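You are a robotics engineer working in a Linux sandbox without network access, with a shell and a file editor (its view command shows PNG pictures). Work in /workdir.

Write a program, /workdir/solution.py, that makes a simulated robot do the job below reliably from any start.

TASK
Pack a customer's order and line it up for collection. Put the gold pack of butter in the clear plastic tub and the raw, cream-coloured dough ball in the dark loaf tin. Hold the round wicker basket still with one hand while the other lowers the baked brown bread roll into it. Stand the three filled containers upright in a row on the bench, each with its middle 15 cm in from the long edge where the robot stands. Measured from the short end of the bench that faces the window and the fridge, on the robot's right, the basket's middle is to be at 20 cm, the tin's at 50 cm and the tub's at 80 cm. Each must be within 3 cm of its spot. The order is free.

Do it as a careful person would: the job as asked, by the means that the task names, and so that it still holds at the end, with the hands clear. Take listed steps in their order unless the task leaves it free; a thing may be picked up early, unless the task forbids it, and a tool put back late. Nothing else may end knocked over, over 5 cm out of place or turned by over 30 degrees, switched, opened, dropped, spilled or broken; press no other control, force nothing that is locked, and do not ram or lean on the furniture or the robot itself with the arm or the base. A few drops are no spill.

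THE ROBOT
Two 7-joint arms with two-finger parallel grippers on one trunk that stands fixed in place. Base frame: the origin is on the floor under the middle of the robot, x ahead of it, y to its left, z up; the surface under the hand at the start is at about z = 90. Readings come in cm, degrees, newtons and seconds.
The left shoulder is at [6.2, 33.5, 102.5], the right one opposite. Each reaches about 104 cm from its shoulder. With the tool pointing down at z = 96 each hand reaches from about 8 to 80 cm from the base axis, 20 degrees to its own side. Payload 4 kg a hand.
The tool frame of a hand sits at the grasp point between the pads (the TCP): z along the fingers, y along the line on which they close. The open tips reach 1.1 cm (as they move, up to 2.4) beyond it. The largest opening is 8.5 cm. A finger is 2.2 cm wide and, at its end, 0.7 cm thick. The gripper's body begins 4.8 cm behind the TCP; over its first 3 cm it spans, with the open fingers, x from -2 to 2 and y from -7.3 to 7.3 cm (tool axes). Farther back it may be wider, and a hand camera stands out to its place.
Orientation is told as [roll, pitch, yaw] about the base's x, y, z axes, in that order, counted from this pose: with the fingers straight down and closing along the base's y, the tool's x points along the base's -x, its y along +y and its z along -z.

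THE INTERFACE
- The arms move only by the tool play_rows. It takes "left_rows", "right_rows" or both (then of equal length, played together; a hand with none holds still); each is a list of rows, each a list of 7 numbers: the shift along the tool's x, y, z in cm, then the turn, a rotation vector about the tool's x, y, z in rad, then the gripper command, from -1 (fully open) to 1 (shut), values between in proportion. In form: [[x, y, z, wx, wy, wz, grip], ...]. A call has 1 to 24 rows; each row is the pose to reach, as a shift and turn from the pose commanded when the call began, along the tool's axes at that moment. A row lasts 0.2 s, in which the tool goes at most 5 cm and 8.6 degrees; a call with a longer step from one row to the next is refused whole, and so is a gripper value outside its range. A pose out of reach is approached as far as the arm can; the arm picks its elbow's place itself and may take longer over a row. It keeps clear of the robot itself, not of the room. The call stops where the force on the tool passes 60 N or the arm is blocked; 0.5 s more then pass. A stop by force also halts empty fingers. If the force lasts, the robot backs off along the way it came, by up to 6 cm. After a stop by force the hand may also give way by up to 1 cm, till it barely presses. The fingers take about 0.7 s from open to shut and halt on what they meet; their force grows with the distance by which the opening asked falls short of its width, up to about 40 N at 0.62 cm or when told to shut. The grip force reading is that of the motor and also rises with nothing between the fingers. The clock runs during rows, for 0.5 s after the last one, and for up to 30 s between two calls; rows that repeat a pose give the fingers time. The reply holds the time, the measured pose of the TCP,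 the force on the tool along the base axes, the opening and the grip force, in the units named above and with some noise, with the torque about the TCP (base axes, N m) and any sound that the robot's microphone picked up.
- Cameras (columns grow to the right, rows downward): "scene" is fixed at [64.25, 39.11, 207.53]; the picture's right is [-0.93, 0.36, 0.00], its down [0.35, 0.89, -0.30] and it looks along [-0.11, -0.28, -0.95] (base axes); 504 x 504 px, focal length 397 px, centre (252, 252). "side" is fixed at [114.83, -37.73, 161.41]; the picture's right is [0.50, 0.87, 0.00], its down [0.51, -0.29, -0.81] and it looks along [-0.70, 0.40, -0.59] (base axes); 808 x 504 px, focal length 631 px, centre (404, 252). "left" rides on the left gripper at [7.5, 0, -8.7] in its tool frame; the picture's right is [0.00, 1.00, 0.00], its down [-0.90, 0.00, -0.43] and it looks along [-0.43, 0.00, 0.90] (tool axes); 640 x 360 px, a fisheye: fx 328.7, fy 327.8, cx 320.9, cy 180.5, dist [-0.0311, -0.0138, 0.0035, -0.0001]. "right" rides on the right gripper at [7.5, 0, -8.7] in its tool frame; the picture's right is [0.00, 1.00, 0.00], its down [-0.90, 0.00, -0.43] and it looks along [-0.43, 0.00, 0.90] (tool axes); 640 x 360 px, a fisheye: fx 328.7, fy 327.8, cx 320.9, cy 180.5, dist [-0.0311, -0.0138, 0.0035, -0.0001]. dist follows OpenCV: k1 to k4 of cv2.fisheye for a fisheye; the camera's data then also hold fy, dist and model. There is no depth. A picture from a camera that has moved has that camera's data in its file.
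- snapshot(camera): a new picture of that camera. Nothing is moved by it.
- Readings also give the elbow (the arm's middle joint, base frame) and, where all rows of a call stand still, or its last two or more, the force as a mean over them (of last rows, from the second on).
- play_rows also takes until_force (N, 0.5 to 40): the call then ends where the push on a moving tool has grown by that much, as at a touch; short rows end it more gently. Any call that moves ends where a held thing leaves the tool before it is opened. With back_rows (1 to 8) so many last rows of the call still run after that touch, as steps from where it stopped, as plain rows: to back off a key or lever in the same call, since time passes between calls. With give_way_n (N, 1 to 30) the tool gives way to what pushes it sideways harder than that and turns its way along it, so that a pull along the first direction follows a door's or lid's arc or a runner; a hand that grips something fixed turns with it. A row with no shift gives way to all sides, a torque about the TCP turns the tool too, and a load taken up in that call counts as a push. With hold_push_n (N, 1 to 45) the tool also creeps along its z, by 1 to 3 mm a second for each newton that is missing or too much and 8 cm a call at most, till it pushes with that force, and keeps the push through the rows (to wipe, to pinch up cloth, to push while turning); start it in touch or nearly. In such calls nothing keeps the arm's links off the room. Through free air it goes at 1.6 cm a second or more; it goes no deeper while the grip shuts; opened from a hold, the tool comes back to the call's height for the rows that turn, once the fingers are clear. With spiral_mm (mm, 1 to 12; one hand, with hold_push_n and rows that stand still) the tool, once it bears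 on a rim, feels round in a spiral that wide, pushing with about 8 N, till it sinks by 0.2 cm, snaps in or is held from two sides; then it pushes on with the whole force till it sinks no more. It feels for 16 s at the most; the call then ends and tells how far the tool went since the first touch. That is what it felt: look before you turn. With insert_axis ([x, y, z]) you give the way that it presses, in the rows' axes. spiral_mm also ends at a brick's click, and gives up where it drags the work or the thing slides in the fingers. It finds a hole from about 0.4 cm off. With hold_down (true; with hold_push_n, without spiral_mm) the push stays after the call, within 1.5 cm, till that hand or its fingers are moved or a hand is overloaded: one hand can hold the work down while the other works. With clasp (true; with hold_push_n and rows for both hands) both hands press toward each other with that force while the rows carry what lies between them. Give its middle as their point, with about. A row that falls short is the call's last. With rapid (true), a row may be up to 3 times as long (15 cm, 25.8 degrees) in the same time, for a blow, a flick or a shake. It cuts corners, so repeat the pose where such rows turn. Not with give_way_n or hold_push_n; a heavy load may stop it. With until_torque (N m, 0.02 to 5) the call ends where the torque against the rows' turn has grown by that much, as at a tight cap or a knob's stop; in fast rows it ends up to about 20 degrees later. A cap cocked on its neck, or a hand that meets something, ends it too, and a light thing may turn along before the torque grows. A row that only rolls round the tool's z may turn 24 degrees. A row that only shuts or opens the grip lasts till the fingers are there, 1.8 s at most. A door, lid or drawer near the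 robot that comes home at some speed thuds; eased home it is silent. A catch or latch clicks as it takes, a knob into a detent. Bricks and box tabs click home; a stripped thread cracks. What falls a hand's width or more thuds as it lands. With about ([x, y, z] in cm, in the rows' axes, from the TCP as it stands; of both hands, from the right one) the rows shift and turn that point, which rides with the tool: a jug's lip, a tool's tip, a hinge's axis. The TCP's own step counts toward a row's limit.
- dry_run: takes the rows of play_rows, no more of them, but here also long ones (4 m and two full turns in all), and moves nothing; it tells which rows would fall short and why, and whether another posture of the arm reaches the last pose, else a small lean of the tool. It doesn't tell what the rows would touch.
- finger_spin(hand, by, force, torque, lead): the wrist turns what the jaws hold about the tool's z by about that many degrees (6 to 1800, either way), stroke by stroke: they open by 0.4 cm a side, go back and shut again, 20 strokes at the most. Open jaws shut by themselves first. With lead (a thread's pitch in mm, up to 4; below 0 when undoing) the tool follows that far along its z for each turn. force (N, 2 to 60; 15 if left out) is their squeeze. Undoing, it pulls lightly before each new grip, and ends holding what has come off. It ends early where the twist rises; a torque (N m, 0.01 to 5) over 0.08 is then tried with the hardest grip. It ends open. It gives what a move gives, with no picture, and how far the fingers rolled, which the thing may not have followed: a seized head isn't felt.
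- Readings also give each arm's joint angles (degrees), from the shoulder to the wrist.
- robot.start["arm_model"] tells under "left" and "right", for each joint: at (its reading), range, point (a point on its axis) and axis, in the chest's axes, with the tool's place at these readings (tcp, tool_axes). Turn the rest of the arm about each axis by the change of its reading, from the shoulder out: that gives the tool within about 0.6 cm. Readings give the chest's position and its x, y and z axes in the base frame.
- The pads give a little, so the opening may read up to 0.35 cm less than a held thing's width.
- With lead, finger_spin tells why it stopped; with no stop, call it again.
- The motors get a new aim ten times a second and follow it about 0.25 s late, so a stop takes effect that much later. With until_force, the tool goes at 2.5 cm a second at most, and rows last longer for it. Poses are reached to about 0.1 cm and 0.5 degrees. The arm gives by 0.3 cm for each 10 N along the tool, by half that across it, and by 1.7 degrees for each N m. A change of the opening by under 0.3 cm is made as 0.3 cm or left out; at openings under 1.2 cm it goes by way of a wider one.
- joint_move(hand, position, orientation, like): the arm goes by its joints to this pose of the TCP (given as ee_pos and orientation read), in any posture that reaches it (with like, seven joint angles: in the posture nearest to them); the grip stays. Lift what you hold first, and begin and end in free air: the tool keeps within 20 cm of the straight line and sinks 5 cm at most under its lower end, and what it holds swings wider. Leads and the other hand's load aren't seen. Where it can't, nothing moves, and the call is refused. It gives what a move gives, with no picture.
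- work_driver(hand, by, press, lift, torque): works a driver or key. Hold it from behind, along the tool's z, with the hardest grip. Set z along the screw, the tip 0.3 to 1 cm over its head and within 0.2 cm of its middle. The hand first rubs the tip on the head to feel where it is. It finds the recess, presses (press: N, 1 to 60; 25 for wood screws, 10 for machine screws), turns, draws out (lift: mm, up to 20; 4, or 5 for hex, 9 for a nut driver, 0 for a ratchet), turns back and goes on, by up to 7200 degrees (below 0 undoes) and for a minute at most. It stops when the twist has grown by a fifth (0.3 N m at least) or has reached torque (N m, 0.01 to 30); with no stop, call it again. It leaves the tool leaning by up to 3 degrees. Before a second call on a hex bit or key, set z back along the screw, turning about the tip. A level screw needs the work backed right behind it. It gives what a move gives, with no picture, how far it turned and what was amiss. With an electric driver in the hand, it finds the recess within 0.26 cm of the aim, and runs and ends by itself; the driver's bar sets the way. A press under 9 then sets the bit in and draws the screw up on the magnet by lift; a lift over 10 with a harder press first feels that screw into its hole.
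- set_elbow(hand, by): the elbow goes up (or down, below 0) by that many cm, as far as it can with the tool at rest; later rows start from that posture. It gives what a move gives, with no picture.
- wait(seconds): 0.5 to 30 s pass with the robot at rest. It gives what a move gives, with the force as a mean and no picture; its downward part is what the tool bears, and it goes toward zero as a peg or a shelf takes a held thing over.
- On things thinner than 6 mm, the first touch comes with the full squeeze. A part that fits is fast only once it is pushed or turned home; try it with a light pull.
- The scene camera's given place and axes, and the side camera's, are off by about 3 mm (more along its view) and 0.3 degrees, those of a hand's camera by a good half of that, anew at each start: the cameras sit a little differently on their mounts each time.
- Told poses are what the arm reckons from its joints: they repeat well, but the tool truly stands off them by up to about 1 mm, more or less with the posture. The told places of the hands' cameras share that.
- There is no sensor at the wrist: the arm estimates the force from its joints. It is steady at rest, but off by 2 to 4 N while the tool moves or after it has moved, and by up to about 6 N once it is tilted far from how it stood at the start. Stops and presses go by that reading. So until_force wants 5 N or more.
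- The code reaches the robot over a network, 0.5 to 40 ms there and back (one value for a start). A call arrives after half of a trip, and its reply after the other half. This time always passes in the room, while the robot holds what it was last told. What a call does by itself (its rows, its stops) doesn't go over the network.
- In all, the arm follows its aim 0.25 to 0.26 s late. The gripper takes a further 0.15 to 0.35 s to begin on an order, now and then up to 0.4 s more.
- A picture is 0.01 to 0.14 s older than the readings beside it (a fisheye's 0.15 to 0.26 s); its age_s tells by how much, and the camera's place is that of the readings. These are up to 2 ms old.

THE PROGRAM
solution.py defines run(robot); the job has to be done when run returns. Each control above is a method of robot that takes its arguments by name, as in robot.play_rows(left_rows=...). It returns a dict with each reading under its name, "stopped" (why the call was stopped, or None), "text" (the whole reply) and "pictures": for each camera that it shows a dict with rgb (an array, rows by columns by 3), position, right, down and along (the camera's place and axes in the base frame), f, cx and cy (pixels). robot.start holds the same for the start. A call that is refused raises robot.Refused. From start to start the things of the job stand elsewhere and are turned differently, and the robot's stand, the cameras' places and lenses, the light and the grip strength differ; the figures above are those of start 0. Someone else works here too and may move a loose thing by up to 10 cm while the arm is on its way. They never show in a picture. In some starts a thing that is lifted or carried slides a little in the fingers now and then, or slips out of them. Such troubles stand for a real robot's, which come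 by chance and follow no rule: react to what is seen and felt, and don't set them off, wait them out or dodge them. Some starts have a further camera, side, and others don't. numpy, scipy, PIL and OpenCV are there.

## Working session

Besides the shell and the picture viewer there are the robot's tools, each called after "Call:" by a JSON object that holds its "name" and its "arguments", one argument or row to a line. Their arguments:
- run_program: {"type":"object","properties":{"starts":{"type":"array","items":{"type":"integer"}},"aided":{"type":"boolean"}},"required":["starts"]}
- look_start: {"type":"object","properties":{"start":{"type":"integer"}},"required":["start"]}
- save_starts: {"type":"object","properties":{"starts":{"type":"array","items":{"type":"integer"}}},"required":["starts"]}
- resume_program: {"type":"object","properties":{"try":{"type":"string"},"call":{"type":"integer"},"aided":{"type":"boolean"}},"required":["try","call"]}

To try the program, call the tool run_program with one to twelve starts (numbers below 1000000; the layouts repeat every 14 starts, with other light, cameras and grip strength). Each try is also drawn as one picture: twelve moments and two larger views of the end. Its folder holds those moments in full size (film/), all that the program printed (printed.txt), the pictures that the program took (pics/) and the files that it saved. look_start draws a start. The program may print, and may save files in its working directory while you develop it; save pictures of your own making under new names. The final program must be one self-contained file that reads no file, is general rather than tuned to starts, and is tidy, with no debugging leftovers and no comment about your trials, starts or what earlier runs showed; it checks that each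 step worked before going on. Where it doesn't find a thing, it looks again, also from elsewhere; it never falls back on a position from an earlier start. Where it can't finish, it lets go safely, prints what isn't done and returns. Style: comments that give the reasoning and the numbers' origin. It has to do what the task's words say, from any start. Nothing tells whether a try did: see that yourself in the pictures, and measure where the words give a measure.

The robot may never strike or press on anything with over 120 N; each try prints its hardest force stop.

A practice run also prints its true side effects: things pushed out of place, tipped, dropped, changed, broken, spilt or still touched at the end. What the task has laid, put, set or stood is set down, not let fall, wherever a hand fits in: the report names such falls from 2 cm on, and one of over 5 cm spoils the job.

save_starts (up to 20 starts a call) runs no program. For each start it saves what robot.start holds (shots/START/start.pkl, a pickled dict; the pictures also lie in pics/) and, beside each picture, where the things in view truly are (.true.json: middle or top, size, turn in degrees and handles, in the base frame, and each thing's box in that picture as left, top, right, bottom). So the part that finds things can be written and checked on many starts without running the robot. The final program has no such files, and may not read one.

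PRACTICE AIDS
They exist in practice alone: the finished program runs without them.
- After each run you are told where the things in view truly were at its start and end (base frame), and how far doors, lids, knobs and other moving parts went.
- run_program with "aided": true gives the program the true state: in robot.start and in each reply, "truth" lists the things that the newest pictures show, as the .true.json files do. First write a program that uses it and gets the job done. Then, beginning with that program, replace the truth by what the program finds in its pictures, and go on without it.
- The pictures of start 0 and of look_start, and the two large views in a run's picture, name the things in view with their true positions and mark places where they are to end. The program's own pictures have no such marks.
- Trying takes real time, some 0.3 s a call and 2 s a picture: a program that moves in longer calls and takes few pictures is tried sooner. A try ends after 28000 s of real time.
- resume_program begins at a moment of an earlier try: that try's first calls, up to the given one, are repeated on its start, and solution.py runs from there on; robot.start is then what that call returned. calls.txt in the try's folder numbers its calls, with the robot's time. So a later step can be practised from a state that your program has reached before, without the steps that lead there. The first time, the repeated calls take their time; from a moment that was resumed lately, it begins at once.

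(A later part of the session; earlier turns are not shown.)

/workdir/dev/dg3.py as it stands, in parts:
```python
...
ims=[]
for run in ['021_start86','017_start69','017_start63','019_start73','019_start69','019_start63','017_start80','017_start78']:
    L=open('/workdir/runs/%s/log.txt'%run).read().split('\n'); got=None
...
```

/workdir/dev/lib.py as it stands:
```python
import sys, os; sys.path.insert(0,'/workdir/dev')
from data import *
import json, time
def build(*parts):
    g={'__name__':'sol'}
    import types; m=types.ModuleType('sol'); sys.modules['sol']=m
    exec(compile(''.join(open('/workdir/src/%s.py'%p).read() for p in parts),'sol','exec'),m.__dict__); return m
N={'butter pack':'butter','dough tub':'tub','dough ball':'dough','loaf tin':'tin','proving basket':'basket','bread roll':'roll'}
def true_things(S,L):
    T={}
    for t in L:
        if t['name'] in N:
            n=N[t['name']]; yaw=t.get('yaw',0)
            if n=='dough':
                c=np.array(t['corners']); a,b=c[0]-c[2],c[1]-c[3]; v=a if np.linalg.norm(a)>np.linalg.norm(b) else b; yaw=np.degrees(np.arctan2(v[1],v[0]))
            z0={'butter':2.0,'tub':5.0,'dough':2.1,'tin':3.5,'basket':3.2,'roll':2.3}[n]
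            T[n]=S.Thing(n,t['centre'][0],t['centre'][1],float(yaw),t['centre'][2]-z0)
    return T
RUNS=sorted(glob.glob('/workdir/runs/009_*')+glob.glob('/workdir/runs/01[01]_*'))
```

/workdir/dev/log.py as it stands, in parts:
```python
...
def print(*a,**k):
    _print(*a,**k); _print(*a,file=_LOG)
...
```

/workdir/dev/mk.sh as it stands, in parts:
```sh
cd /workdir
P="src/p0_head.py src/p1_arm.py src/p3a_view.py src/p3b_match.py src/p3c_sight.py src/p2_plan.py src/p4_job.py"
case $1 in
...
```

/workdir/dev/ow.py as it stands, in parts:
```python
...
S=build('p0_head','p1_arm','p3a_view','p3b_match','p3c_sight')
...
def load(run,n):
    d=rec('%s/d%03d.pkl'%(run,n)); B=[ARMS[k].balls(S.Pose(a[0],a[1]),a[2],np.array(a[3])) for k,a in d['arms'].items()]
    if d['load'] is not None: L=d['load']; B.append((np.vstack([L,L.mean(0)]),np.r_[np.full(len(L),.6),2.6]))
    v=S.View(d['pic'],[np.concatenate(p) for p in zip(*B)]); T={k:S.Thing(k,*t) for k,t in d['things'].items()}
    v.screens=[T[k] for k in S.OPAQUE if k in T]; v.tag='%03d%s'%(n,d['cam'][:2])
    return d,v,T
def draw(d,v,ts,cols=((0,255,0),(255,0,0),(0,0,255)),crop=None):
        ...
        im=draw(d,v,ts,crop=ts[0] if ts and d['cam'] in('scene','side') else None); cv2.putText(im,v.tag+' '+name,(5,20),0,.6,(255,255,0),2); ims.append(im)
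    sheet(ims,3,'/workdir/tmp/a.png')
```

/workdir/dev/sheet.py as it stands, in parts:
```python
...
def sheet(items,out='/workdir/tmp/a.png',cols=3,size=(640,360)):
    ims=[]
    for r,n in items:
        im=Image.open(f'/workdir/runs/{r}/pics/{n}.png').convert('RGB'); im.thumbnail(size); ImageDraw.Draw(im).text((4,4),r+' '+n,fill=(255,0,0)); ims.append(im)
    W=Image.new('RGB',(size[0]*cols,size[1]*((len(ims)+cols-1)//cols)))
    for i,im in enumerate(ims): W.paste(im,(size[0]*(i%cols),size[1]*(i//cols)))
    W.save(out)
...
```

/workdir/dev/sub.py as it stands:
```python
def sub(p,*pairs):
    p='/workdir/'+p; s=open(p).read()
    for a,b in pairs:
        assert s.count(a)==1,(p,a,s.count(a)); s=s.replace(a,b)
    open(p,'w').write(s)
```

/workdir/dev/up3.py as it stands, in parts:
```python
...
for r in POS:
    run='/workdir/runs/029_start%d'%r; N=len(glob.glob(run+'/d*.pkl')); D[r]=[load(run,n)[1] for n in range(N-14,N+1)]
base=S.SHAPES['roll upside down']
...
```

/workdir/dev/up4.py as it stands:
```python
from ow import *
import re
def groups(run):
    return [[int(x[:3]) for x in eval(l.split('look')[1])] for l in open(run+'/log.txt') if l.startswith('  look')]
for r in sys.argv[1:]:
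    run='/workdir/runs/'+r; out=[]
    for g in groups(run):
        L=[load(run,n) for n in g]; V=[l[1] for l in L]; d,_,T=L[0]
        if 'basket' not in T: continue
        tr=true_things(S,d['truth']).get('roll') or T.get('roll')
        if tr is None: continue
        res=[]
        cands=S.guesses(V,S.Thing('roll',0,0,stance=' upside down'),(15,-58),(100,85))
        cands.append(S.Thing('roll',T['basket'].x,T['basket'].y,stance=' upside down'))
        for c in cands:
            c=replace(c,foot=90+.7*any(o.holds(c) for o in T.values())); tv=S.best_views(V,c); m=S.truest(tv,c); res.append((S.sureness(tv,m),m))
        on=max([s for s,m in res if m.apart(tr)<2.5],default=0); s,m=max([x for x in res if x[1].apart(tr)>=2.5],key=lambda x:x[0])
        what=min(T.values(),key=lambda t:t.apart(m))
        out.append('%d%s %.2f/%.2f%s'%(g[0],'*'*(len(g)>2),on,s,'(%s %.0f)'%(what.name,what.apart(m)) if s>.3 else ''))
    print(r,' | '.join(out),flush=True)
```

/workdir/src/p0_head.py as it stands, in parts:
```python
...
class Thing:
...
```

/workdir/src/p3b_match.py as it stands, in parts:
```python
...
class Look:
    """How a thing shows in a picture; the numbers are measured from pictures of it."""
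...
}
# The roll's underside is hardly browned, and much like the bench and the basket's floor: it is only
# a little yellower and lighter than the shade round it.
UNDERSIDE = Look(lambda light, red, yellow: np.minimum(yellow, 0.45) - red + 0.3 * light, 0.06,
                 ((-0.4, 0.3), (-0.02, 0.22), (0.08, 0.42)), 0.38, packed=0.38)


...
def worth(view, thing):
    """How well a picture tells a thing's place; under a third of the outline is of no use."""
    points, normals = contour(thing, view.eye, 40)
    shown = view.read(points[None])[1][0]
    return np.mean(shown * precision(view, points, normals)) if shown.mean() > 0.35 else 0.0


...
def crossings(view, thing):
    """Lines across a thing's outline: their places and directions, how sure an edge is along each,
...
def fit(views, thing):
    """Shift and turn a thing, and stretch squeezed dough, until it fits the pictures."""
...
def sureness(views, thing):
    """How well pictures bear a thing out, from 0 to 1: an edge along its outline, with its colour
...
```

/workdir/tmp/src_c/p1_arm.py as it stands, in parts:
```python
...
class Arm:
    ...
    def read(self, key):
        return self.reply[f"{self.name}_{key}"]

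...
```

```bash
cd /workdir; for r in 20 22 23 27; do echo == $r; sed -n '/FLIPPED/,$p' runs/030_start$r/log.txt | grep -n -E "roll|Trying" | cut -c1-150 | head -40; done
```

```text
== 20
17:    roll upside down ok 38.2 -36.5 y0 d0.0 sure 0.61 ['029ri', '024ri', '025ri', '022le', '027si'] err 0.1 -0.1 z92.9 0.4s
28:    roll upside down ok 38.2 -36.5 y0 d0.0 sure 0.63 ['029ri', '024ri', '025ri', '022le', '032si'] err 0.1 -0.1 z92.9 0.4s
30:STEP r roll>basket (38 -37 y-300 l24)>(65 -39 y-280 l24) m10.1 hold(66 -31 y-5 l42)
40:    roll upside down ok 38.2 -36.5 y0 d0.0 sure 0.52 ['029ri', '024ri', '025ri', '022le', '032si'] err 0.1 -0.1 z92.9 0.7s
49:    roll upside down ok 38.2 -36.4 y0 d0.1 sure 0.45 ['029ri', '039ri', '024ri', '025ri', '022le'] err 0.1 -0.0 z92.9 0.9s
56:    roll upside down UNSEEN 38.2 -36.4 y0 d0.0 sure 0.24 ['029ri', '039ri', '024ri', '025ri', '022le'] err 0.1 -0.0 z92.9 0.8s
58:Trying anew: the roll is not to be seen where it was.
71:    roll upside down ok 38.2 -36.4 y0 d0.0 sure 0.63 ['046ri', '039ri', '024ri', '025ri', '022le'] err 0.1 -0.0 z92.9 0.4s
73:STEP r roll>basket (38 -36 y-300 l24)>(65 -39 y-280 l24) m10.0 hold(66 -31 y-5 l42)
83:    roll upside down ok 38.2 -36.4 y0 d0.0 sure 0.52 ['046ri', '039ri', '024ri', '025ri', '022le'] err 0.1 -0.0 z92.9 0.7s
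92:    roll upside down ok 38.2 -36.4 y0 d0.0 sure 0.46 ['046ri', '051ri', '024ri', '025ri', '022le'] err 0.1 -0.0 z92.9 0.9s
99:    roll upside down UNSEEN 38.2 -36.4 y0 d0.0 sure 0.23 ['046ri', '051ri', '024ri', '025ri', '022le'] err 0.1 -0.0 z92.9 0.6s
101:Trying anew: the roll is not to be seen where it was.
114:    roll upside down ok 38.2 -36.4 y0 d0.0 sure 0.63 ['046ri', '051ri', '024ri', '025ri', '022le'] err 0.1 -0.0 z92.9 0.4s
131:    roll upside down ok 38.2 -36.4 y0 d0.0 sure 0.61 ['046ri', '051ri', '061ri', '062ri', '022le'] err 0.1 -0.0 z92.9 0.4s
138:    roll upside down ok 38.2 -36.4 y0 d0.0 sure 0.63 ['046ri', '051ri', '061ri', '062ri', '022le'] err 0.1 -0.0 z92.9 0.4s
140:STEP r roll>basket (38 -36 y-315 l24)>(65 -39 y-300 l24) m9.5 hold(70 -32 y155 l42)
150:    roll upside down ok 38.2 -36.4 y0 d0.0 sure 0.63 ['046ri', '051ri', '061ri', '062ri', '022le'] err 0.1 -0.0 z92.9 0.3s
159:    roll upside down ok 38.2 -36.4 y0 d0.0 sure 0.57 ['046ri', '051ri', '075ri', '061ri', '062ri'] err 0.1 -0.0 z92.9 0.6s
166:    roll upside down ok 38.2 -36.4 y0 d0.1 sure 0.49 ['046ri', '077ri', '051ri', '075ri', '061ri'] err 0.1 -0.0 z92.9 0.6s
179:    roll upside down ok 65.7 -39.3 y15 d1.3 sure 0.71 ['079ri', '080sc'] MOVED err 0.2 0.2 z93.7 0.1s
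190:    roll upside down ok 65.6 -39.4 y15 d0.0 sure 0.74 ['079ri', '082si', '081sc', '084ri'] err 0.2 0.1 z93.5 0.2s
203:    roll upside down ok 65.5 -39.3 y15 d0.1 sure 0.71 ['079ri', '087ri', '082si', '081sc', '084ri'] err 0.1 0.2 z93.5 0.2s
223:    roll upside down ok 44.9 -37.3 y15 d0.3 sure 0.74 ['094ri', '092si', '091sc'] err -0.1 -0.0 z93.5 0.2s
235:    roll upside down UNSEEN 44.9 -37.3 y15 d0.0 sure 0.00 ['094ri', '092si', '091sc'] err -0.1 -0.0 z93.5 0.0s
254:    roll upside down ok 44.9 -37.3 y15 d0.0 sure 0.74 ['104ri', '102si', '101sc'] err -0.1 -0.0 z93.5 0.2s
269:    roll upside down ok 44.9 -37.3 y15 d0.0 sure 0.71 ['104ri', '102si', '110sc'] err -0.1 -0.0 z93.5 0.1s
292:    roll upside down ok 44.9 -37.3 y15 d0.0 sure 0.74 ['104ri', '116si', '115sc'] err -0.1 -0.0 z93.5 0.2s
307:    roll upside down ok 44.9 -37.3 y15 d0.0 sure 0.71 ['104ri', '116si', '124sc'] err -0.1 -0.0 z93.5 0.1s
330:    roll upside down ok 44.9 -37.3 y15 d0.0 sure 0.74 ['104ri', '130si', '129sc'] err -0.1 -0.0 z93.5 0.2s
343:    roll upside down ok 44.9 -37.3 y15 d0.0 sure 0.71 ['104ri', '130si', '136sc'] err -0.1 -0.0 z93.5 0.2s
363:    roll upside down ok 44.9 -37.3 y15 d0.0 sure 0.74 ['104ri', '140si', '139sc'] err -0.1 -0.0 z93.5 0.2s
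380:    roll upside down ok 45.0 -37.3 y15 d0.1 sure 0.74 ['146ri', '104ri', '145ri', '148si', '143le'] err -0.0 -0.0 z93.5 0.3s
387:    roll upside down ok 45.0 -37.3 y15 d0.0 sure 0.74 ['146ri', '104ri', '145ri', '152si', '143le'] err -0.0 -0.0 z93.5 0.3s
390:END {'tin': (np.float64(44.8), np.float64(-6.6)), 'basket': (np.float64(45.5), np.float64(-36.3)), 'tub': (np.float64(44.7), np.float64(23.4)), 'b
== 22
17:    roll upside down ok 34.8 -20.3 y0 d0.1 sure 0.60 ['025ri', '030ri', '023le', '027sc', '028si'] err 0.1 -0.1 z92.9 1.6s
30:    roll upside down ok 34.8 -20.3 y0 d0.0 sure 0.58 ['025ri', '030ri', '023le', '032sc', '033si'] err 0.1 -0.1 z92.9 0.9s
32:STEP r roll>basket (35 -20 y-270 l32)>(55 -19 y-260 l32) m10.6 hold(49 -13 y230 l15)
43:    roll upside down UNSEEN 34.8 -20.3 y0 d0.0 sure 0.00 ['025ri', '030ri', '023le', '032sc', '033si'] err 0.1 -0.1 z92.9 0.0s
52:    roll upside down ok 34.8 -20.3 y0 d0.0 sure 0.42 ['025ri', '030ri', '040ri', '023le', '032sc'] err 0.1 -0.1 z92.9 0.8s
59:    roll upside down UNSEEN 34.8 -20.3 y0 d0.0 sure 0.37 ['025ri', '030ri', '040ri', '023le', '032sc'] err 0.1 -0.1 z92.9 0.5s
61:Trying anew: the roll is not to be seen where it was.
75:    roll upside down ok 34.8 -20.3 y0 d0.0 sure 0.58 ['025ri', '030ri', '040ri', '023le', '044sc'] err 0.1 -0.1 z92.9 0.9s
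77:STEP r roll>basket (35 -20 y-270 l32)>(55 -18 y-280 l32) m10.5 hold(60 -11 y152 l21)
87:    roll upside down ok 34.8 -20.3 y0 d0.0 sure 0.49 ['025ri', '030ri', '040ri', '023le', '051sc'] err 0.1 -0.1 z92.9 0.6s
96:    roll upside down ok 34.8 -20.3 y0 d0.0 sure 0.49 ['025ri', '030ri', '040ri', '023le', '053sc'] err 0.1 -0.1 z92.9 1.0s
103:    roll upside down ok 34.8 -20.3 y0 d0.0 sure 0.46 ['025ri', '030ri', '054ri', '040ri', '023le'] err 0.1 -0.1 z92.9 0.9s
117:    roll upside down ok 55.8 -18.2 y-10 d0.9 sure 0.66 ['056ri', '057sc'] err 0.1 0.1 z93.5 0.1s
128:    roll upside down ok 55.7 -18.3 y-10 d0.0 sure 0.71 ['056ri', '061ri', '058sc', '059si'] err 0.0 -0.0 z93.5 0.2s
140:    roll upside down ok 55.7 -18.3 y-10 d0.1 sure 0.74 ['064ri', '056ri', '061ri', '065sc', '059si'] err 0.0 -0.0 z93.5 0.2s
159:    roll upside down ok 40.0 -36.2 y-10 d0.2 sure 0.73 ['071ri', '068sc', '069si'] err -0.1 0.0 z93.5 0.2s
171:    roll upside down ok 40.0 -36.2 y-10 d0.0 sure 0.65 ['071ri', '075sc', '074le', '069si'] err -0.1 0.0 z93.5 0.2s
190:    roll upside down ok 40.0 -36.2 y-10 d0.0 sure 0.73 ['081ri', '078sc', '074le', '079si'] err -0.1 0.0 z93.5 0.2s
206:    roll upside down ok 40.0 -36.2 y-10 d0.0 sure 0.61 ['081ri', '078sc', '074le', '079si'] err -0.1 0.0 z93.5 0.2s
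230:    roll upside down ok 40.0 -36.2 y-10 d0.0 sure 0.72 ['095ri', '092sc', '074le', '093si'] err -0.1 0.0 z93.5 0.2s
243:    roll upside down ok 40.0 -36.2 y-10 d0.0 sure 0.65 ['095ri', '099sc', '074le', '093si'] err -0.1 0.0 z93.5 0.2s
263:    roll upside down ok 40.0 -36.2 y-10 d0.0 sure 0.72 ['105ri', '102sc', '074le', '103si'] err -0.1 0.0 z93.5 0.2s
278:    roll upside down ok 40.0 -36.2 y-10 d0.0 sure 0.65 ['105ri', '111sc', '074le', '103si'] err -0.1 0.0 z93.5 0.2s
301:    roll upside down ok 40.0 -36.2 y-10 d0.0 sure 0.73 ['119ri', '116sc', '074le', '117si'] err -0.1 0.0 z93.5 0.2s
318:    roll upside down ok 40.1 -36.1 y-10 d0.1 sure 0.75 ['127ri', '122ri', '123ri', '120le', '124sc'] err -0.0 0.1 z93.5 0.4s
325:    roll upside down ok 40.1 -36.1 y-10 d0.0 sure 0.72 ['131ri', '123ri', '122ri', '120le', '128sc'] err -0.0 0.1 z93.5 0.3s
328:END {'tin': (np.float64(39.5), np.float64(-5.6)), 'basket': (np.float64(40.0), np.float64(-35.2)), 'tub': (np.float64(39.6), np.float64(24.1)), 'b
== 23
17:    roll upside down ok 37.9 -28.5 y0 d0.2 sure 0.60 ['024ri', '029ri', '022le', '026sc', '027si'] err 0.0 -0.3 z92.9 1.8s
24:    roll upside down ok 37.9 -28.5 y0 d0.0 sure 0.59 ['024ri', '033ri', '022le', '030sc', '031si'] err 0.0 -0.3 z92.9 1.1s
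26:STEP r roll>basket (38 -29 y-285 l24)>(61 -28 y-260 l24) m9.8 hold(57 -21 y214 l33)
37:    roll upside down UNSEEN 37.9 -28.5 y0 d0.0 sure 0.00 ['024ri', '033ri', '022le', '030sc', '031si'] err 0.0 -0.3 z92.9 0.0s
46:    roll upside down UNSEEN 37.9 -28.5 y0 d0.0 sure 0.34 ['024ri', '033ri', '022le', '030sc', '031si'] err 0.0 -0.3 z92.9 0.5s
47:Trying anew: the roll is not to be seen where it was.
60:    roll upside down ok 37.9 -28.5 y0 d0.0 sure 0.59 ['024ri', '033ri', '022le', '040sc', '041si'] err 0.0 -0.3 z92.9 1.1s
62:STEP r roll>basket (38 -29 y-285 l24)>(62 -28 y-260 l24) m9.8 hold(57 -20 y214 l33)
73:    roll upside down UNSEEN 37.9 -28.5 y0 d0.0 sure 0.00 ['024ri', '033ri', '022le', '040sc', '041si'] err 0.0 -0.3 z92.9 0.0s
82:    roll upside down UNSEEN 37.9 -28.5 y0 d0.0 sure 0.35 ['024ri', '033ri', '022le', '040sc', '041si'] err 0.0 -0.3 z92.9 0.5s
83:Trying anew: the roll is not to be seen where it was.
96:    roll upside down ok 37.9 -28.5 y0 d0.0 sure 0.59 ['024ri', '033ri', '022le', '050sc', '051si'] err 0.0 -0.3 z92.9 1.1s
113:    roll upside down ok 37.9 -28.5 y0 d0.1 sure 0.60 ['056ri', '033ri', '054le', '058sc', '059si'] err 0.0 -0.3 z92.9 1.8s
120:    roll upside down ok 37.9 -28.5 y0 d0.0 sure 0.59 ['056ri', '033ri', '054le', '062sc', '063si'] err 0.0 -0.3 z92.9 1.1s
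122:STEP l roll>basket (38 -28 y105 l32)>(62 -27 y120 l32) m9.3 hold(66 -34 y-152 l21)
132:    roll upside down ok 37.9 -28.5 y0 d0.0 sure 0.53 ['056ri', '033ri', '054le', '069sc', '063si'] err 0.0 -0.3 z92.9 0.4s
140:    roll upside down ok 38.1 -28.4 y0 d0.2 sure 0.63 ['070le', '056ri', '033ri', '054le', '069sc'] err 0.2 -0.2 z92.9 0.4s
147:    roll upside down ok 38.1 -28.4 y0 d0.0 sure 0.62 ['072le', '070le', '056ri', '033ri', '054le'] err 0.2 -0.2 z92.9 0.3s
161:    roll upside down ok 62.3 -26.1 y15 d1.1 sure 0.71 ['074le', '075sc'] err 0.4 0.0 z93.5 0.1s
171:    roll upside down ok 62.3 -26.1 y15 d0.0 sure 0.68 ['074le', '076sc', '079ri', '077si'] err 0.4 0.0 z93.5 0.2s
184:    roll upside down ok 62.2 -26.0 y15 d0.1 sure 0.62 ['074le', '082ri', '083sc', '079ri', '077si'] err 0.3 0.1 z93.5 0.2s
204:    roll upside down ok 45.7 -40.8 y15 d0.2 sure 0.69 ['089ri', '086sc', '087si'] err -0.0 0.0 z93.5 0.2s
216:    roll upside down UNSEEN 45.7 -40.8 y15 d0.0 sure 0.00 ['089ri', '086sc', '087si'] err -0.0 0.0 z93.5 0.0s
235:    roll upside down ok 45.7 -40.8 y15 d0.0 sure 0.69 ['099ri', '096sc', '097si'] err -0.0 0.0 z93.5 0.2s
251:    roll upside down ok 45.7 -40.8 y15 d0.0 sure 0.59 ['099ri', '096sc', '097si'] err -0.0 0.0 z93.5 0.1s
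275:    roll upside down ok 45.7 -40.8 y15 d0.0 sure 0.70 ['099ri', '110sc', '111si'] err -0.0 0.0 z93.5 0.2s
287:    roll upside down ok 45.7 -40.8 y15 d0.0 sure 0.65 ['099ri', '117sc', '111si'] err -0.0 0.0 z93.5 0.1s
306:    roll upside down ok 45.7 -40.8 y15 d0.0 sure 0.69 ['099ri', '120sc', '121si'] err -0.0 0.0 z93.5 0.2s
321:    roll upside down ok 45.7 -40.8 y15 d0.0 sure 0.65 ['099ri', '129sc', '121si'] err -0.0 0.0 z93.5 0.1s
344:    roll upside down ok 45.7 -40.8 y15 d0.0 sure 0.70 ['099ri', '134sc', '135si'] err -0.0 0.0 z93.5 0.2s
361:    roll upside down ok 45.7 -40.8 y15 d0.1 sure 0.72 ['141ri', '145ri', '140ri', '138le', '142sc'] err 0.0 -0.0 z93.5 0.4s
368:    roll upside down ok 45.7 -40.8 y15 d0.0 sure 0.69 ['141ri', '145ri', '140ri', '138le', '146sc'] err 0.0 -0.0 z93.5 0.3s
371:END {'tin': (np.float64(45.1), np.float64(-12.0)), 'basket': (np.float64(45.6), np.float64(-42.2)), 'tub': (np.float64(45.1), np.float64(18.2)), '
== 27
17:    roll upside down ok 35.4 -41.3 y0 d0.0 sure 0.64 ['021ri', '025ri', '024ri', '027si', '022le'] err -0.1 -0.1 z92.9 0.5s
24:    roll upside down ok 35.4 -41.3 y0 d0.0 sure 0.65 ['021ri', '025ri', '024ri', '031si', '022le'] err -0.1 -0.1 z92.9 0.4s
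26:STEP l roll>basket (35 -41 y105 l40)>(60 -38 y120 l40) m7.6 hold(58 -46 y-190 l15)
37:    roll upside down ok 35.4 -41.3 y0 d0.0 sure 0.59 ['021ri', '025ri', '024ri', '031si', '022le'] err -0.1 -0.1 z92.9 0.5s
45:    roll upside down ok 35.6 -41.3 y0 d0.2 sure 0.64 ['038le', '021ri', '025ri', '024ri', '031si'] err 0.1 -0.1 z92.9 0.3s
52:    roll upside down ok 35.6 -41.3 y0 d0.0 sure 0.67 ['040le', '038le', '021ri', '025ri', '024ri'] err 0.1 -0.1 z92.9 0.4s
65:    roll upside down ok 59.8 -37.5 y15 d0.4 sure 0.75 ['042le', '043sc'] err 0.2 -0.1 z93.5 0.2s
76:    roll upside down ok 59.8 -37.5 y15 d0.1 sure 0.72 ['042le', '045si', '044sc', '047ri'] err 0.2 -0.1 z93.5 0.3s
89:    roll upside down ok 59.8 -37.5 y15 d0.1 sure 0.69 ['042le', '050ri', '045si', '051sc', '047ri'] err 0.2 -0.1 z93.5 0.3s
109:    roll upside down ok 44.6 -35.3 y15 d0.3 sure 0.72 ['057ri', '055si', '054sc'] err -0.2 -0.1 z93.5 0.3s
121:    roll upside down ok 44.6 -35.3 y15 d0.0 sure 0.63 ['057ri', '055si', '054sc'] err -0.2 -0.1 z93.5 0.3s
140:    roll upside down ok 44.6 -35.3 y15 d0.0 sure 0.72 ['067ri', '065si', '064sc'] err -0.2 -0.1 z93.5 0.3s
155:    roll upside down ok 44.6 -35.3 y15 d0.0 sure 0.68 ['067ri', '065si', '073sc'] err -0.2 -0.1 z93.5 0.2s
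157:Trying anew: there is no room to take the dough as planned.
167:    roll upside down ok 44.6 -35.3 y15 d0.0 sure 0.72 ['067ri', '075si', '074sc'] err -0.2 -0.1 z93.5 0.1s
182:    roll upside down ok 44.6 -35.3 y15 d0.0 sure 0.68 ['067ri', '075si', '083sc'] err -0.2 -0.1 z93.5 0.1s
205:    roll upside down ok 44.6 -35.3 y15 d0.0 sure 0.72 ['067ri', '089si', '088sc'] err -0.2 -0.1 z93.5 0.2s
220:    roll upside down ok 44.6 -35.3 y15 d0.0 sure 0.68 ['067ri', '089si', '097sc'] err -0.2 -0.1 z93.5 0.1s
243:    roll upside down ok 44.6 -35.3 y15 d0.0 sure 0.72 ['067ri', '103si', '102sc'] err -0.2 -0.1 z93.5 0.2s
256:    roll upside down ok 44.6 -35.3 y15 d0.0 sure 0.68 ['067ri', '103si', '109sc'] err -0.2 -0.1 z93.5 0.1s
276:    roll upside down ok 44.6 -35.3 y15 d0.0 sure 0.72 ['067ri', '113si', '112sc'] err -0.2 -0.1 z93.5 0.1s
293:    roll upside down ok 44.6 -35.4 y15 d0.1 sure 0.73 ['119ri', '067ri', '118ri', '121si', '116le'] err -0.2 -0.2 z93.5 0.3s
300:    roll upside down ok 44.6 -35.4 y15 d0.0 sure 0.72 ['119ri', '067ri', '118ri', '125si', '116le'] err -0.2 -0.2 z93.5 0.3s
303:END {'tin': (np.float64(44.9), np.float64(-5.8)), 'basket': (np.float64(44.7), np.float64(-36.0)), 'tub': (np.float64(44.5), np.float64(24.1)), 'b
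```

```bash
cd /workdir/dev; export OMP_NUM_THREADS=1 OPENBLAS_NUM_THREADS=1; cat > up5.py <<'E'
from ow import *
ims=[]
for r,ns in ((20,(39,41,53)),(22,(40,42,54)),(23,(38,48,70))):
    run='/workdir/runs/030_start%d'%r
    for n in ns:
        d,v,T=load(run,n); t=T['roll']
        im=draw(d,v,[t]); cv2.putText(im,'%d %s %.2f'%(r,v.tag,S.sureness([v],S.fit([v],t))),(5,20),0,.6,(255,0,0),2); ims.append(im)
sheet(ims,3,'/workdir/tmp/a.png')
E
python3 up5.py
```

```text
(no output)
```

View /workdir/tmp/a.png

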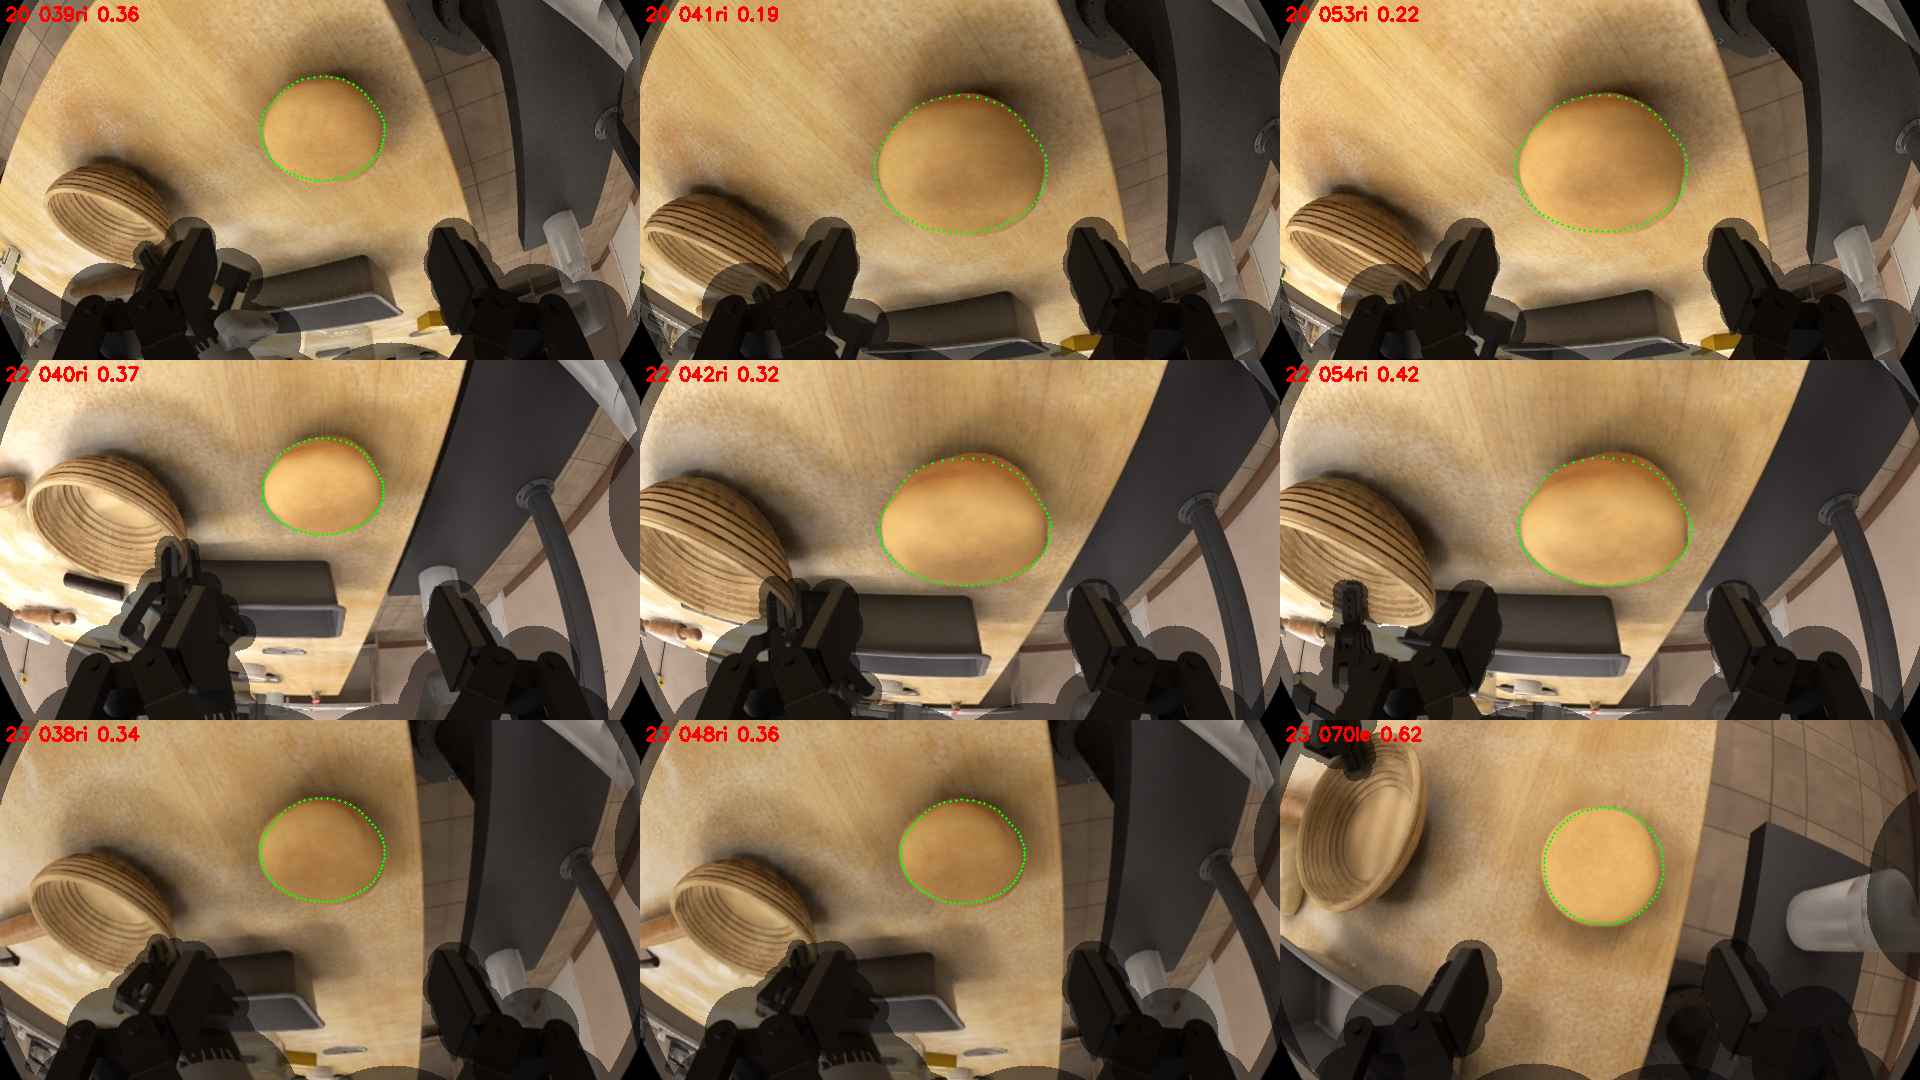

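```bash
cd /workdir/dev; export OMP_NUM_THREADS=1 OPENBLAS_NUM_THREADS=1; cat > up6.py <<'E'
from ow import *
POS={20:(38.1,-36.3),22:(35.0,-19.9),23:(37.7,-28.2),24:(35.5,-27.5),25:(30.6,-21.8),27:(35.6,-41.3)}
P=[];H=[];NEG=[]
UD=' upside down'
for r in POS:
    run='/workdir/runs/029_start%d'%r; N=len(glob.glob(run+'/d*.pkl')); t=S.Thing('roll',*POS[r],stance=UD)
    P+=[(v,t) for v in [load(run,n)[1] for n in range(N-14,N+1)] if S.worth(v,t)>0]
for r,ns in ((20,(39,41,51,53)),(22,(40,42,52,54)),(23,(38,48))):
    for n in ns:
        d,v,T=load('/workdir/runs/030_start%d'%r,n); H.append((v,T['roll']))
for r,ns,name in (('028_start19',(51,61,71,79,85,89,95),'basket'),('028_start15',(18,32,56),'basket'),('017_start76',(28,),'basket'),('017_start78',(14,16,20,28,38),'butter'),('028_start16',(38,40,102,134),'butter')):
    for n in ns:
        d,v,T=load('/workdir/runs/'+r,n); t=S.Thing('roll',T[name].x,T[name].y,foot=90+.7*(name=='basket'),stance=UD)
        if S.worth(v,t)>0: NEG.append((v,t))
base=S.UNDERSIDE
for kr,kl,f in ((1,.3,.06),(1,.15,.04),(1,0,.04),(.5,.15,.05),(.5,0,.05),(0,0,.05),(0,.15,.06),(1,0,.025),(.5,.1,.03)):
    S.UNDERSIDE=replace(base,sign=lambda l,r,y:np.minimum(y,.45)-kr*r+kl*l,faint=f)
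    ev=lambda L:np.array([S.sureness([v],S.fit([v],t)) for v,t in L])
    n=ev(NEG)
    print(kr,kl,f,'pos',np.percentile(ev(P),[0,10,50]),'hard',ev(H),'neg basket %.2f butter %.2f'%(n[:-9].max(),n[-9:].max()),flush=True)
E
python3 up6.py
```

```text
Traceback (most recent call last):
  File "/workdir/dev/up6.py", line 20, in <module>
    print(kr,kl,f,'pos',np.percentile(ev(P),[0,10,50]),'hard',ev(H),'neg basket %.2f butter %.2f'%(n[:-9].max(),n[-9:].max()),flush=True)
                                                                                                   ~~~~~~~~~~^^
ValueError: zero-size array to reduction operation maximum which has no identity
```

```bash
cd /workdir/dev; export OMP_NUM_THREADS=1 OPENBLAS_NUM_THREADS=1; python3 - <<'E'
s=open('up6.py').read()
s=s.replace("if S.worth(v,t)>0: NEG.append((v,t))","for v in (v,load('/workdir/runs/'+r,n+1)[1]):\n            if S.worth(v,t)>0: NEG.append((v,t))")
s=s.replace("(n[:-9].max(),n[-9:].max())","(n[B].max(),n[~B].max())").replace("base=S.UNDERSIDE","base=S.UNDERSIDE; B=np.array([t.foot>90 for v,t in NEG]); print(B.sum(),len(B))")
open('up6.py','w').write(s)
E
python3 up6.py
```

```text
12 23
1 0.3 0.06 pos [0.25 0.43 0.57] hard [0.36 0.19 0.35 0.22 0.37 0.32 0.49 0.42 0.34 0.36] neg basket 0.35 butter 0.39
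1 0.15 0.04 pos [0.33 0.47 0.6 ] hard [0.42 0.34 0.46 0.36 0.48 0.44 0.53 0.5  0.45 0.5 ] neg basket 0.35 butter 0.48
1 0 0.04 pos [0.3  0.4  0.53] hard [0.44 0.44 0.48 0.44 0.48 0.43 0.48 0.44 0.49 0.53] neg basket 0.21 butter 0.47
0.5 0.15 0.05 pos [0.32 0.45 0.55] hard [0.45 0.41 0.48 0.4  0.53 0.51 0.55 0.53 0.48 0.52] neg basket 0.24 butter 0.48
0.5 0 0.05 pos [0.28 0.37 0.48] hard [0.45 0.46 0.47 0.44 0.52 0.51 0.51 0.5  0.48 0.53] neg basket 0.13 butter 0.45
0 0 0.05 pos [0.32 0.37 0.49] hard [0.45 0.49 0.5  0.5  0.6  0.58 0.58 0.56 0.52 0.56] neg basket 0.13 butter 0.37
0 0.15 0.06 pos [0.33 0.41 0.51] hard [0.44 0.43 0.47 0.44 0.56 0.54 0.57 0.54 0.5  0.52] neg basket 0.18 butter 0.47
1 0 0.025 pos [0.4  0.47 0.62] hard [0.53 0.53 0.58 0.53 0.57 0.52 0.58 0.54 0.6  0.63] neg basket 0.29 butter 0.57
0.5 0.1 0.03 pos [0.38 0.51 0.64] hard [0.55 0.53 0.59 0.51 0.63 0.61 0.64 0.62 0.59 0.64] neg basket 0.28 butter 0.57
```

```bash
cd /workdir/dev; export OMP_NUM_THREADS=1 OPENBLAS_NUM_THREADS=1; python3 - <<'E'
s=open('up6.py').read()
s=s[:s.index('for kr,kl,f in')]+'''
def col(v,t):
    _,_,su,to,se=S.crossings(v,t); ins=se&(-3<S.ACROSS)&(S.ACROSS<-.9); return np.median(to[:,ins],axis=1)
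for cap,kl,f in ((.45,0,.04),(.45,.07,.04),(.35,.07,.04),(9,.07,.04)):
    S.UNDERSIDE=replace(base,sign=lambda l,r,y:np.minimum(y,cap)+kl*l,faint=f)
    ev=lambda L:np.array([S.sureness([v],S.fit([v],t)) for v,t in L])
    n=ev(NEG)
    print(cap,kl,f,'pos',np.percentile(ev(P),[0,10,50]),'hard',ev(H),'neg basket %.2f butter'%(n[B].max()),n[~B],flush=True)
print(np.array([col(v,S.fit([v],t)) for v,t in NEG if t.foot==90]))
print(np.percentile([col(v,t) for v,t in P+H],[0,5,50,95,100],axis=0))
'''
open('up7.py','w').write(s)
E
python3 up7.py
```

```text
12 23
0.45 0 0.04 pos [0.36 0.42 0.54] hard [0.49 0.53 0.54 0.54 0.64 0.62 0.62 0.6  0.56 0.61] neg basket 0.14 butter [0.39 0.39 0.4  0.4  0.4  0.16 0.18 0.28 0.29 0.14 0.13]
0.45 0.07 0.04 pos [0.36 0.46 0.56] hard [0.52 0.52 0.55 0.53 0.64 0.62 0.63 0.61 0.58 0.61] neg basket 0.16 butter [0.51 0.5  0.52 0.51 0.52 0.29 0.18 0.37 0.35 0.27 0.14]
0.35 0.07 0.04 pos [0.36 0.45 0.56] hard [0.5  0.52 0.55 0.53 0.62 0.62 0.62 0.61 0.56 0.61] neg basket 0.16 butter [0.49 0.49 0.5  0.51 0.51 0.27 0.17 0.34 0.35 0.26 0.12]
9 0.07 0.04 pos [0.36 0.46 0.57] hard [0.52 0.54 0.55 0.53 0.64 0.62 0.63 0.61 0.58 0.61] neg basket 0.16 butter [0.31 0.29 0.3  0.29 0.31 0.2  0.23 0.39 0.43 0.   0.17]
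[[-0.25  0.04  0.19]
 [-0.24  0.04  0.2 ]
 [-0.25  0.04  0.18]
 [-0.26  0.04  0.2 ]
 [-0.26  0.04  0.19]
 [-0.15  0.02  0.26]
 [-0.2   0.05  0.34]
 [-0.18  0.04  0.35]
 [-0.22  0.05  0.37]
 [-0.28  0.05  0.52]
 [-0.21  0.05  0.35]]
[[-0.27 -0.02  0.1 ]
 [-0.18  0.02  0.13]
 [-0.03  0.07  0.21]
 [ 0.12  0.13  0.27]
 [ 0.22  0.2   0.41]]
```

```bash
cd /workdir; python3 - <<'E'
exec(open('dev/sub.py').read())
sub('src/p3b_match.py',
('''# The roll's underside is hardly browned, and much like the bench and the basket's floor: it is only
# a little yellower and lighter than the shade round it.
UNDERSIDE = Look(lambda light, red, yellow: np.minimum(yellow, 0.45) - red + 0.3 * light, 0.06,
                 ((-0.4, 0.3), (-0.02, 0.22), (0.08, 0.42)), 0.38, packed=0.38)
''','''# The roll's underside is hardly browned: it is only a little more yellow than bench and basket are.
UNDERSIDE = Look(lambda light, red, yellow: np.minimum(yellow, 0.45), 0.04,
                 ((-0.4, 0.3), (-0.04, 0.22), (0.08, 0.42)), 0.35, packed=0.25)
'''))
E
cd dev; export OMP_NUM_THREADS=1 OPENBLAS_NUM_THREADS=1
(python3 up4.py 028_start16 028_start14 017_start77 019_start63 030_start20 > ../tmp/u1.txt 2>&1 &) ; python3 up4.py 028_start19 028_start15 017_start76 017_start78 030_start23 > ../tmp/u2.txt 2>&1; sleep 25; cat ../tmp/u1.txt ../tmp/u2.txt | python3 -c "
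import sys,re
for l in sys.stdin:
    r,rest=l.split(' ',1); it=[re.match(r'(\d+)(\*?) ([\d.]+)/([\d.]+)(.*)',x.strip()).groups() for x in rest.split('|')]
    print(r,'on*',[x[2] for x in it if x[1]],'false',[(x[0],x[3],x[4]) for x in it if float(x[3])>.33])
"
```

```text
028_start16 on* ['0.00', '0.00', '0.58', '0.50', '0.48', '0.62', '0.56', '0.45', '0.45', '0.44', '0.41', '0.46', '0.45', '0.45', '0.43', '0.43', '0.44', '0.44', '0.43', '0.44', '0.44', '0.48', '0.46', '0.43', '0.45', '0.44', '0.43'] false [('62', '0.35', '(tin 22)'), ('72', '0.36', '(tin 22)'), ('86', '0.34', '(basket 18)'), ('92', '0.35', '(tin 21)'), ('124', '0.34', '(tin 21)'), ('165', '0.35', '(basket 18)'), ('179', '0.35', '(dough 20)'), ('199', '0.47', '(butter 2)')]
028_start14 on* ['0.00', '0.00', '0.52', '0.52', '0.48', '0.51', '0.52', '0.49', '0.48', '0.51', '0.51', '0.51'] false [('79', '0.35', '(tin 21)'), ('95', '0.34', '(dough 21)'), ('111', '0.37', '(tub 16)'), ('119', '0.44', '(tub 2)')]
017_start77 on* ['0.00', '0.00', '0.48', '0.48', '0.48', '0.50', '0.47', '0.49', '0.50', '0.49'] false [('16', '0.35', '(butter 16)'), ('18', '0.35', '(butter 16)'), ('24', '0.35', '(butter 16)'), ('26', '0.35', '(butter 17)'), ('28', '0.37', '(butter 17)'), ('30', '0.36', '(tub 16)'), ('32', '0.37', '(butter 16)'), ('38', '0.36', '(butter 16)'), ('40', '0.34', '(butter 16)'), ('42', '0.35', '(dough 6)'), ('52', '0.35', '(butter 16)'), ('62', '0.36', '(tub 16)'), ('64', '0.35', '(tub 16)'), ('74', '0.34', '(roll 17)'), ('76', '0.35', '(roll 17)'), ('82', '0.39', '(tub 16)'), ('88', '0.38', '(tub 16)'), ('90', '0.37', '(tub 16)')]
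019_start63 on* ['0.00', '0.00', '0.38', '0.38', '0.42', '0.40', '0.41', '0.40', '0.39', '0.37'] false [('14', '0.37', '(roll 4)'), ('48', '0.34', '(butter 17)')]
030_start20 on* ['0.00', '0.56', '0.57', '0.56', '0.56', '0.56', '0.57', '0.55', '0.63', '0.60', '0.55', '0.57', '0.56', '0.59', '0.55', '0.56'] false [('14', '0.34', '(butter 19)'), ('113', '0.34', '(butter 20)'), ('127', '0.34', '(roll 17)')]
028_start19 on* ['0.00', '0.56', '0.56', '0.56', '0.57', '0.58', '0.56', '0.56', '0.57', '0.56', '0.56', '0.57', '0.57', '0.45', '0.43', '0.42', '0.44', '0.40'] false [('10', '0.35', '(butter 35)'), ('30', '0.35', '(butter 35)'), ('47', '0.34', '(butter 35)'), ('67', '0.36', '(butter 35)'), ('71', '0.37', '(tin 21)'), ('73', '0.36', '(tin 21)'), ('75', '0.37', '(tub 14)'), ('77', '0.36', '(tin 21)'), ('85', '0.36', '(dough 21)'), ('87', '0.36', '(dough 21)'), ('97', '0.40', '(tub 15)'), ('99', '0.37', '(tub 15)'), ('107', '0.42', '(tub 15)'), ('109', '0.42', '(tub 15)'), ('121', '0.40', '(butter 15)'), ('123', '0.35', '(tub 56)'), ('127', '0.41', '(butter 15)'), ('129', '0.38', '(butter 15)'), ('131', '0.38', '(butter 15)'), ('133', '0.34', '(tub 56)'), ('138', '0.51', '(butter 1)'), ('145', '0.34', '(tub 56)')]
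028_start15 on* ['0.00', '0.00', '0.49', '0.48', '0.48', '0.47', '0.54', '0.54', '0.55', '0.54', '0.53', '0.54', '0.54', '0.51', '0.54'] false [('10', '0.47', '(butter 29)'), ('22', '0.44', '(butter 29)'), ('34', '0.45', '(butter 29)'), ('42', '0.44', '(butter 29)'), ('46', '0.45', '(butter 29)'), ('60', '0.43', '(butter 29)'), ('70', '0.46', '(butter 29)'), ('80', '0.45', '(butter 29)'), ('90', '0.45', '(butter 29)'), ('98', '0.45', '(butter 29)'), ('103', '0.46', '(butter 29)'), ('113', '0.46', '(butter 29)'), ('123', '0.35', '(tub 34)'), ('125', '0.35', '(tub 34)'), ('127', '0.45', '(tub 57)'), ('135', '0.46', '(butter 57)'), ('139', '0.45', '(butter 57)')]
017_start76 on* ['0.00', '0.00', '0.58', '0.36', '0.18', '0.37', '0.36', '0.34', '0.36', '0.02', '0.36'] false [('14', '0.35', '(roll 11)'), ('22', '0.34', '(roll 10)'), ('60', '0.34', '(tub 16)'), ('70', '0.34', '(roll 17)'), ('80', '0.35', '(roll 17)'), ('94', '0.35', '(roll 17)'), ('96', '0.34', '(roll 17)')]
017_start78 on* ['0.00', '0.32', '0.41', '0.39', '0.38', '0.40', '0.41', '0.38', '0.39'] false [('14', '0.39', '(butter 1)'), ('16', '0.39', '(butter 1)'), ('18', '0.40', '(butter 1)'), ('20', '0.40', '(butter 1)'), ('22', '0.39', '(butter 1)'), ('28', '0.40', '(butter 1)'), ('30', '0.37', '(butter 1)'), ('32', '0.39', '(butter 1)'), ('34', '0.34', '(butter 1)'), ('38', '0.40', '(butter 1)'), ('40', '0.39', '(butter 1)'), ('42', '0.40', '(butter 1)'), ('48', '0.36', '(butter 2)'), ('50', '0.43', '(butter 1)')]
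030_start23 on* ['0.00', '0.54', '0.54', '0.53', '0.53', '0.53', '0.53', '0.52', '0.51', '0.51', '0.52', '0.51', '0.50', '0.48', '0.51', '0.50'] false [('10', '0.39', '(butter 31)'), ('14', '0.40', '(butter 31)'), ('16', '0.43', '(butter 31)'), ('18', '0.45', '(butter 31)'), ('26', '0.40', '(butter 31)'), ('30', '0.42', '(butter 31)'), ('34', '0.34', '(tin 27)'), ('36', '0.39', '(butter 31)'), ('38', '0.37', '(butter 31)'), ('40', '0.34', '(butter 31)'), ('44', '0.38', '(butter 31)'), ('46', '0.45', '(butter 31)'), ('48', '0.45', '(butter 31)'), ('50', '0.45', '(butter 31)'), ('58', '0.43', '(butter 31)'), ('62', '0.37', '(butter 31)'), ('68', '0.41', '(butter 31)'), ('70', '0.34', '(butter 31)'), ('72', '0.44', '(butter 31)'), ('76', '0.39', '(butter 31)'), ('80', '0.40', '(butter 31)'), ('82', '0.35', '(tin 27)'), ('86', '0.43', '(butter 31)'), ('90', '0.34', '(tin 26)'), ('92', '0.45', '(butter 31)'), ('94', '0.46', '(butter 31)'), ('96', '0.47', '(butter 31)'), ('100', '0.44', '(butter 31)'), ('102', '0.43', '(butter 31)'), ('104', '0.48', '(butter 31)'), ('106', '0.40', '(butter 31)'), ('108', '0.45', '(butter 31)'), ('110', '0.43', '(butter 31)'), ('114', '0.38', '(tin 22)'), ('116', '0.37', '(tin 22)'), ('118', '0.44', '(butter 31)'), ('120', '0.44', '(butter 31)'), ('126', '0.36', '(tub 16)'), ('130', '0.41', '(butter 31)'), ('134', '0.34', '(tub 57)'), ('142', '0.43', '(tub 57)'), ('146', '0.34', '(tub 57)')]
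```

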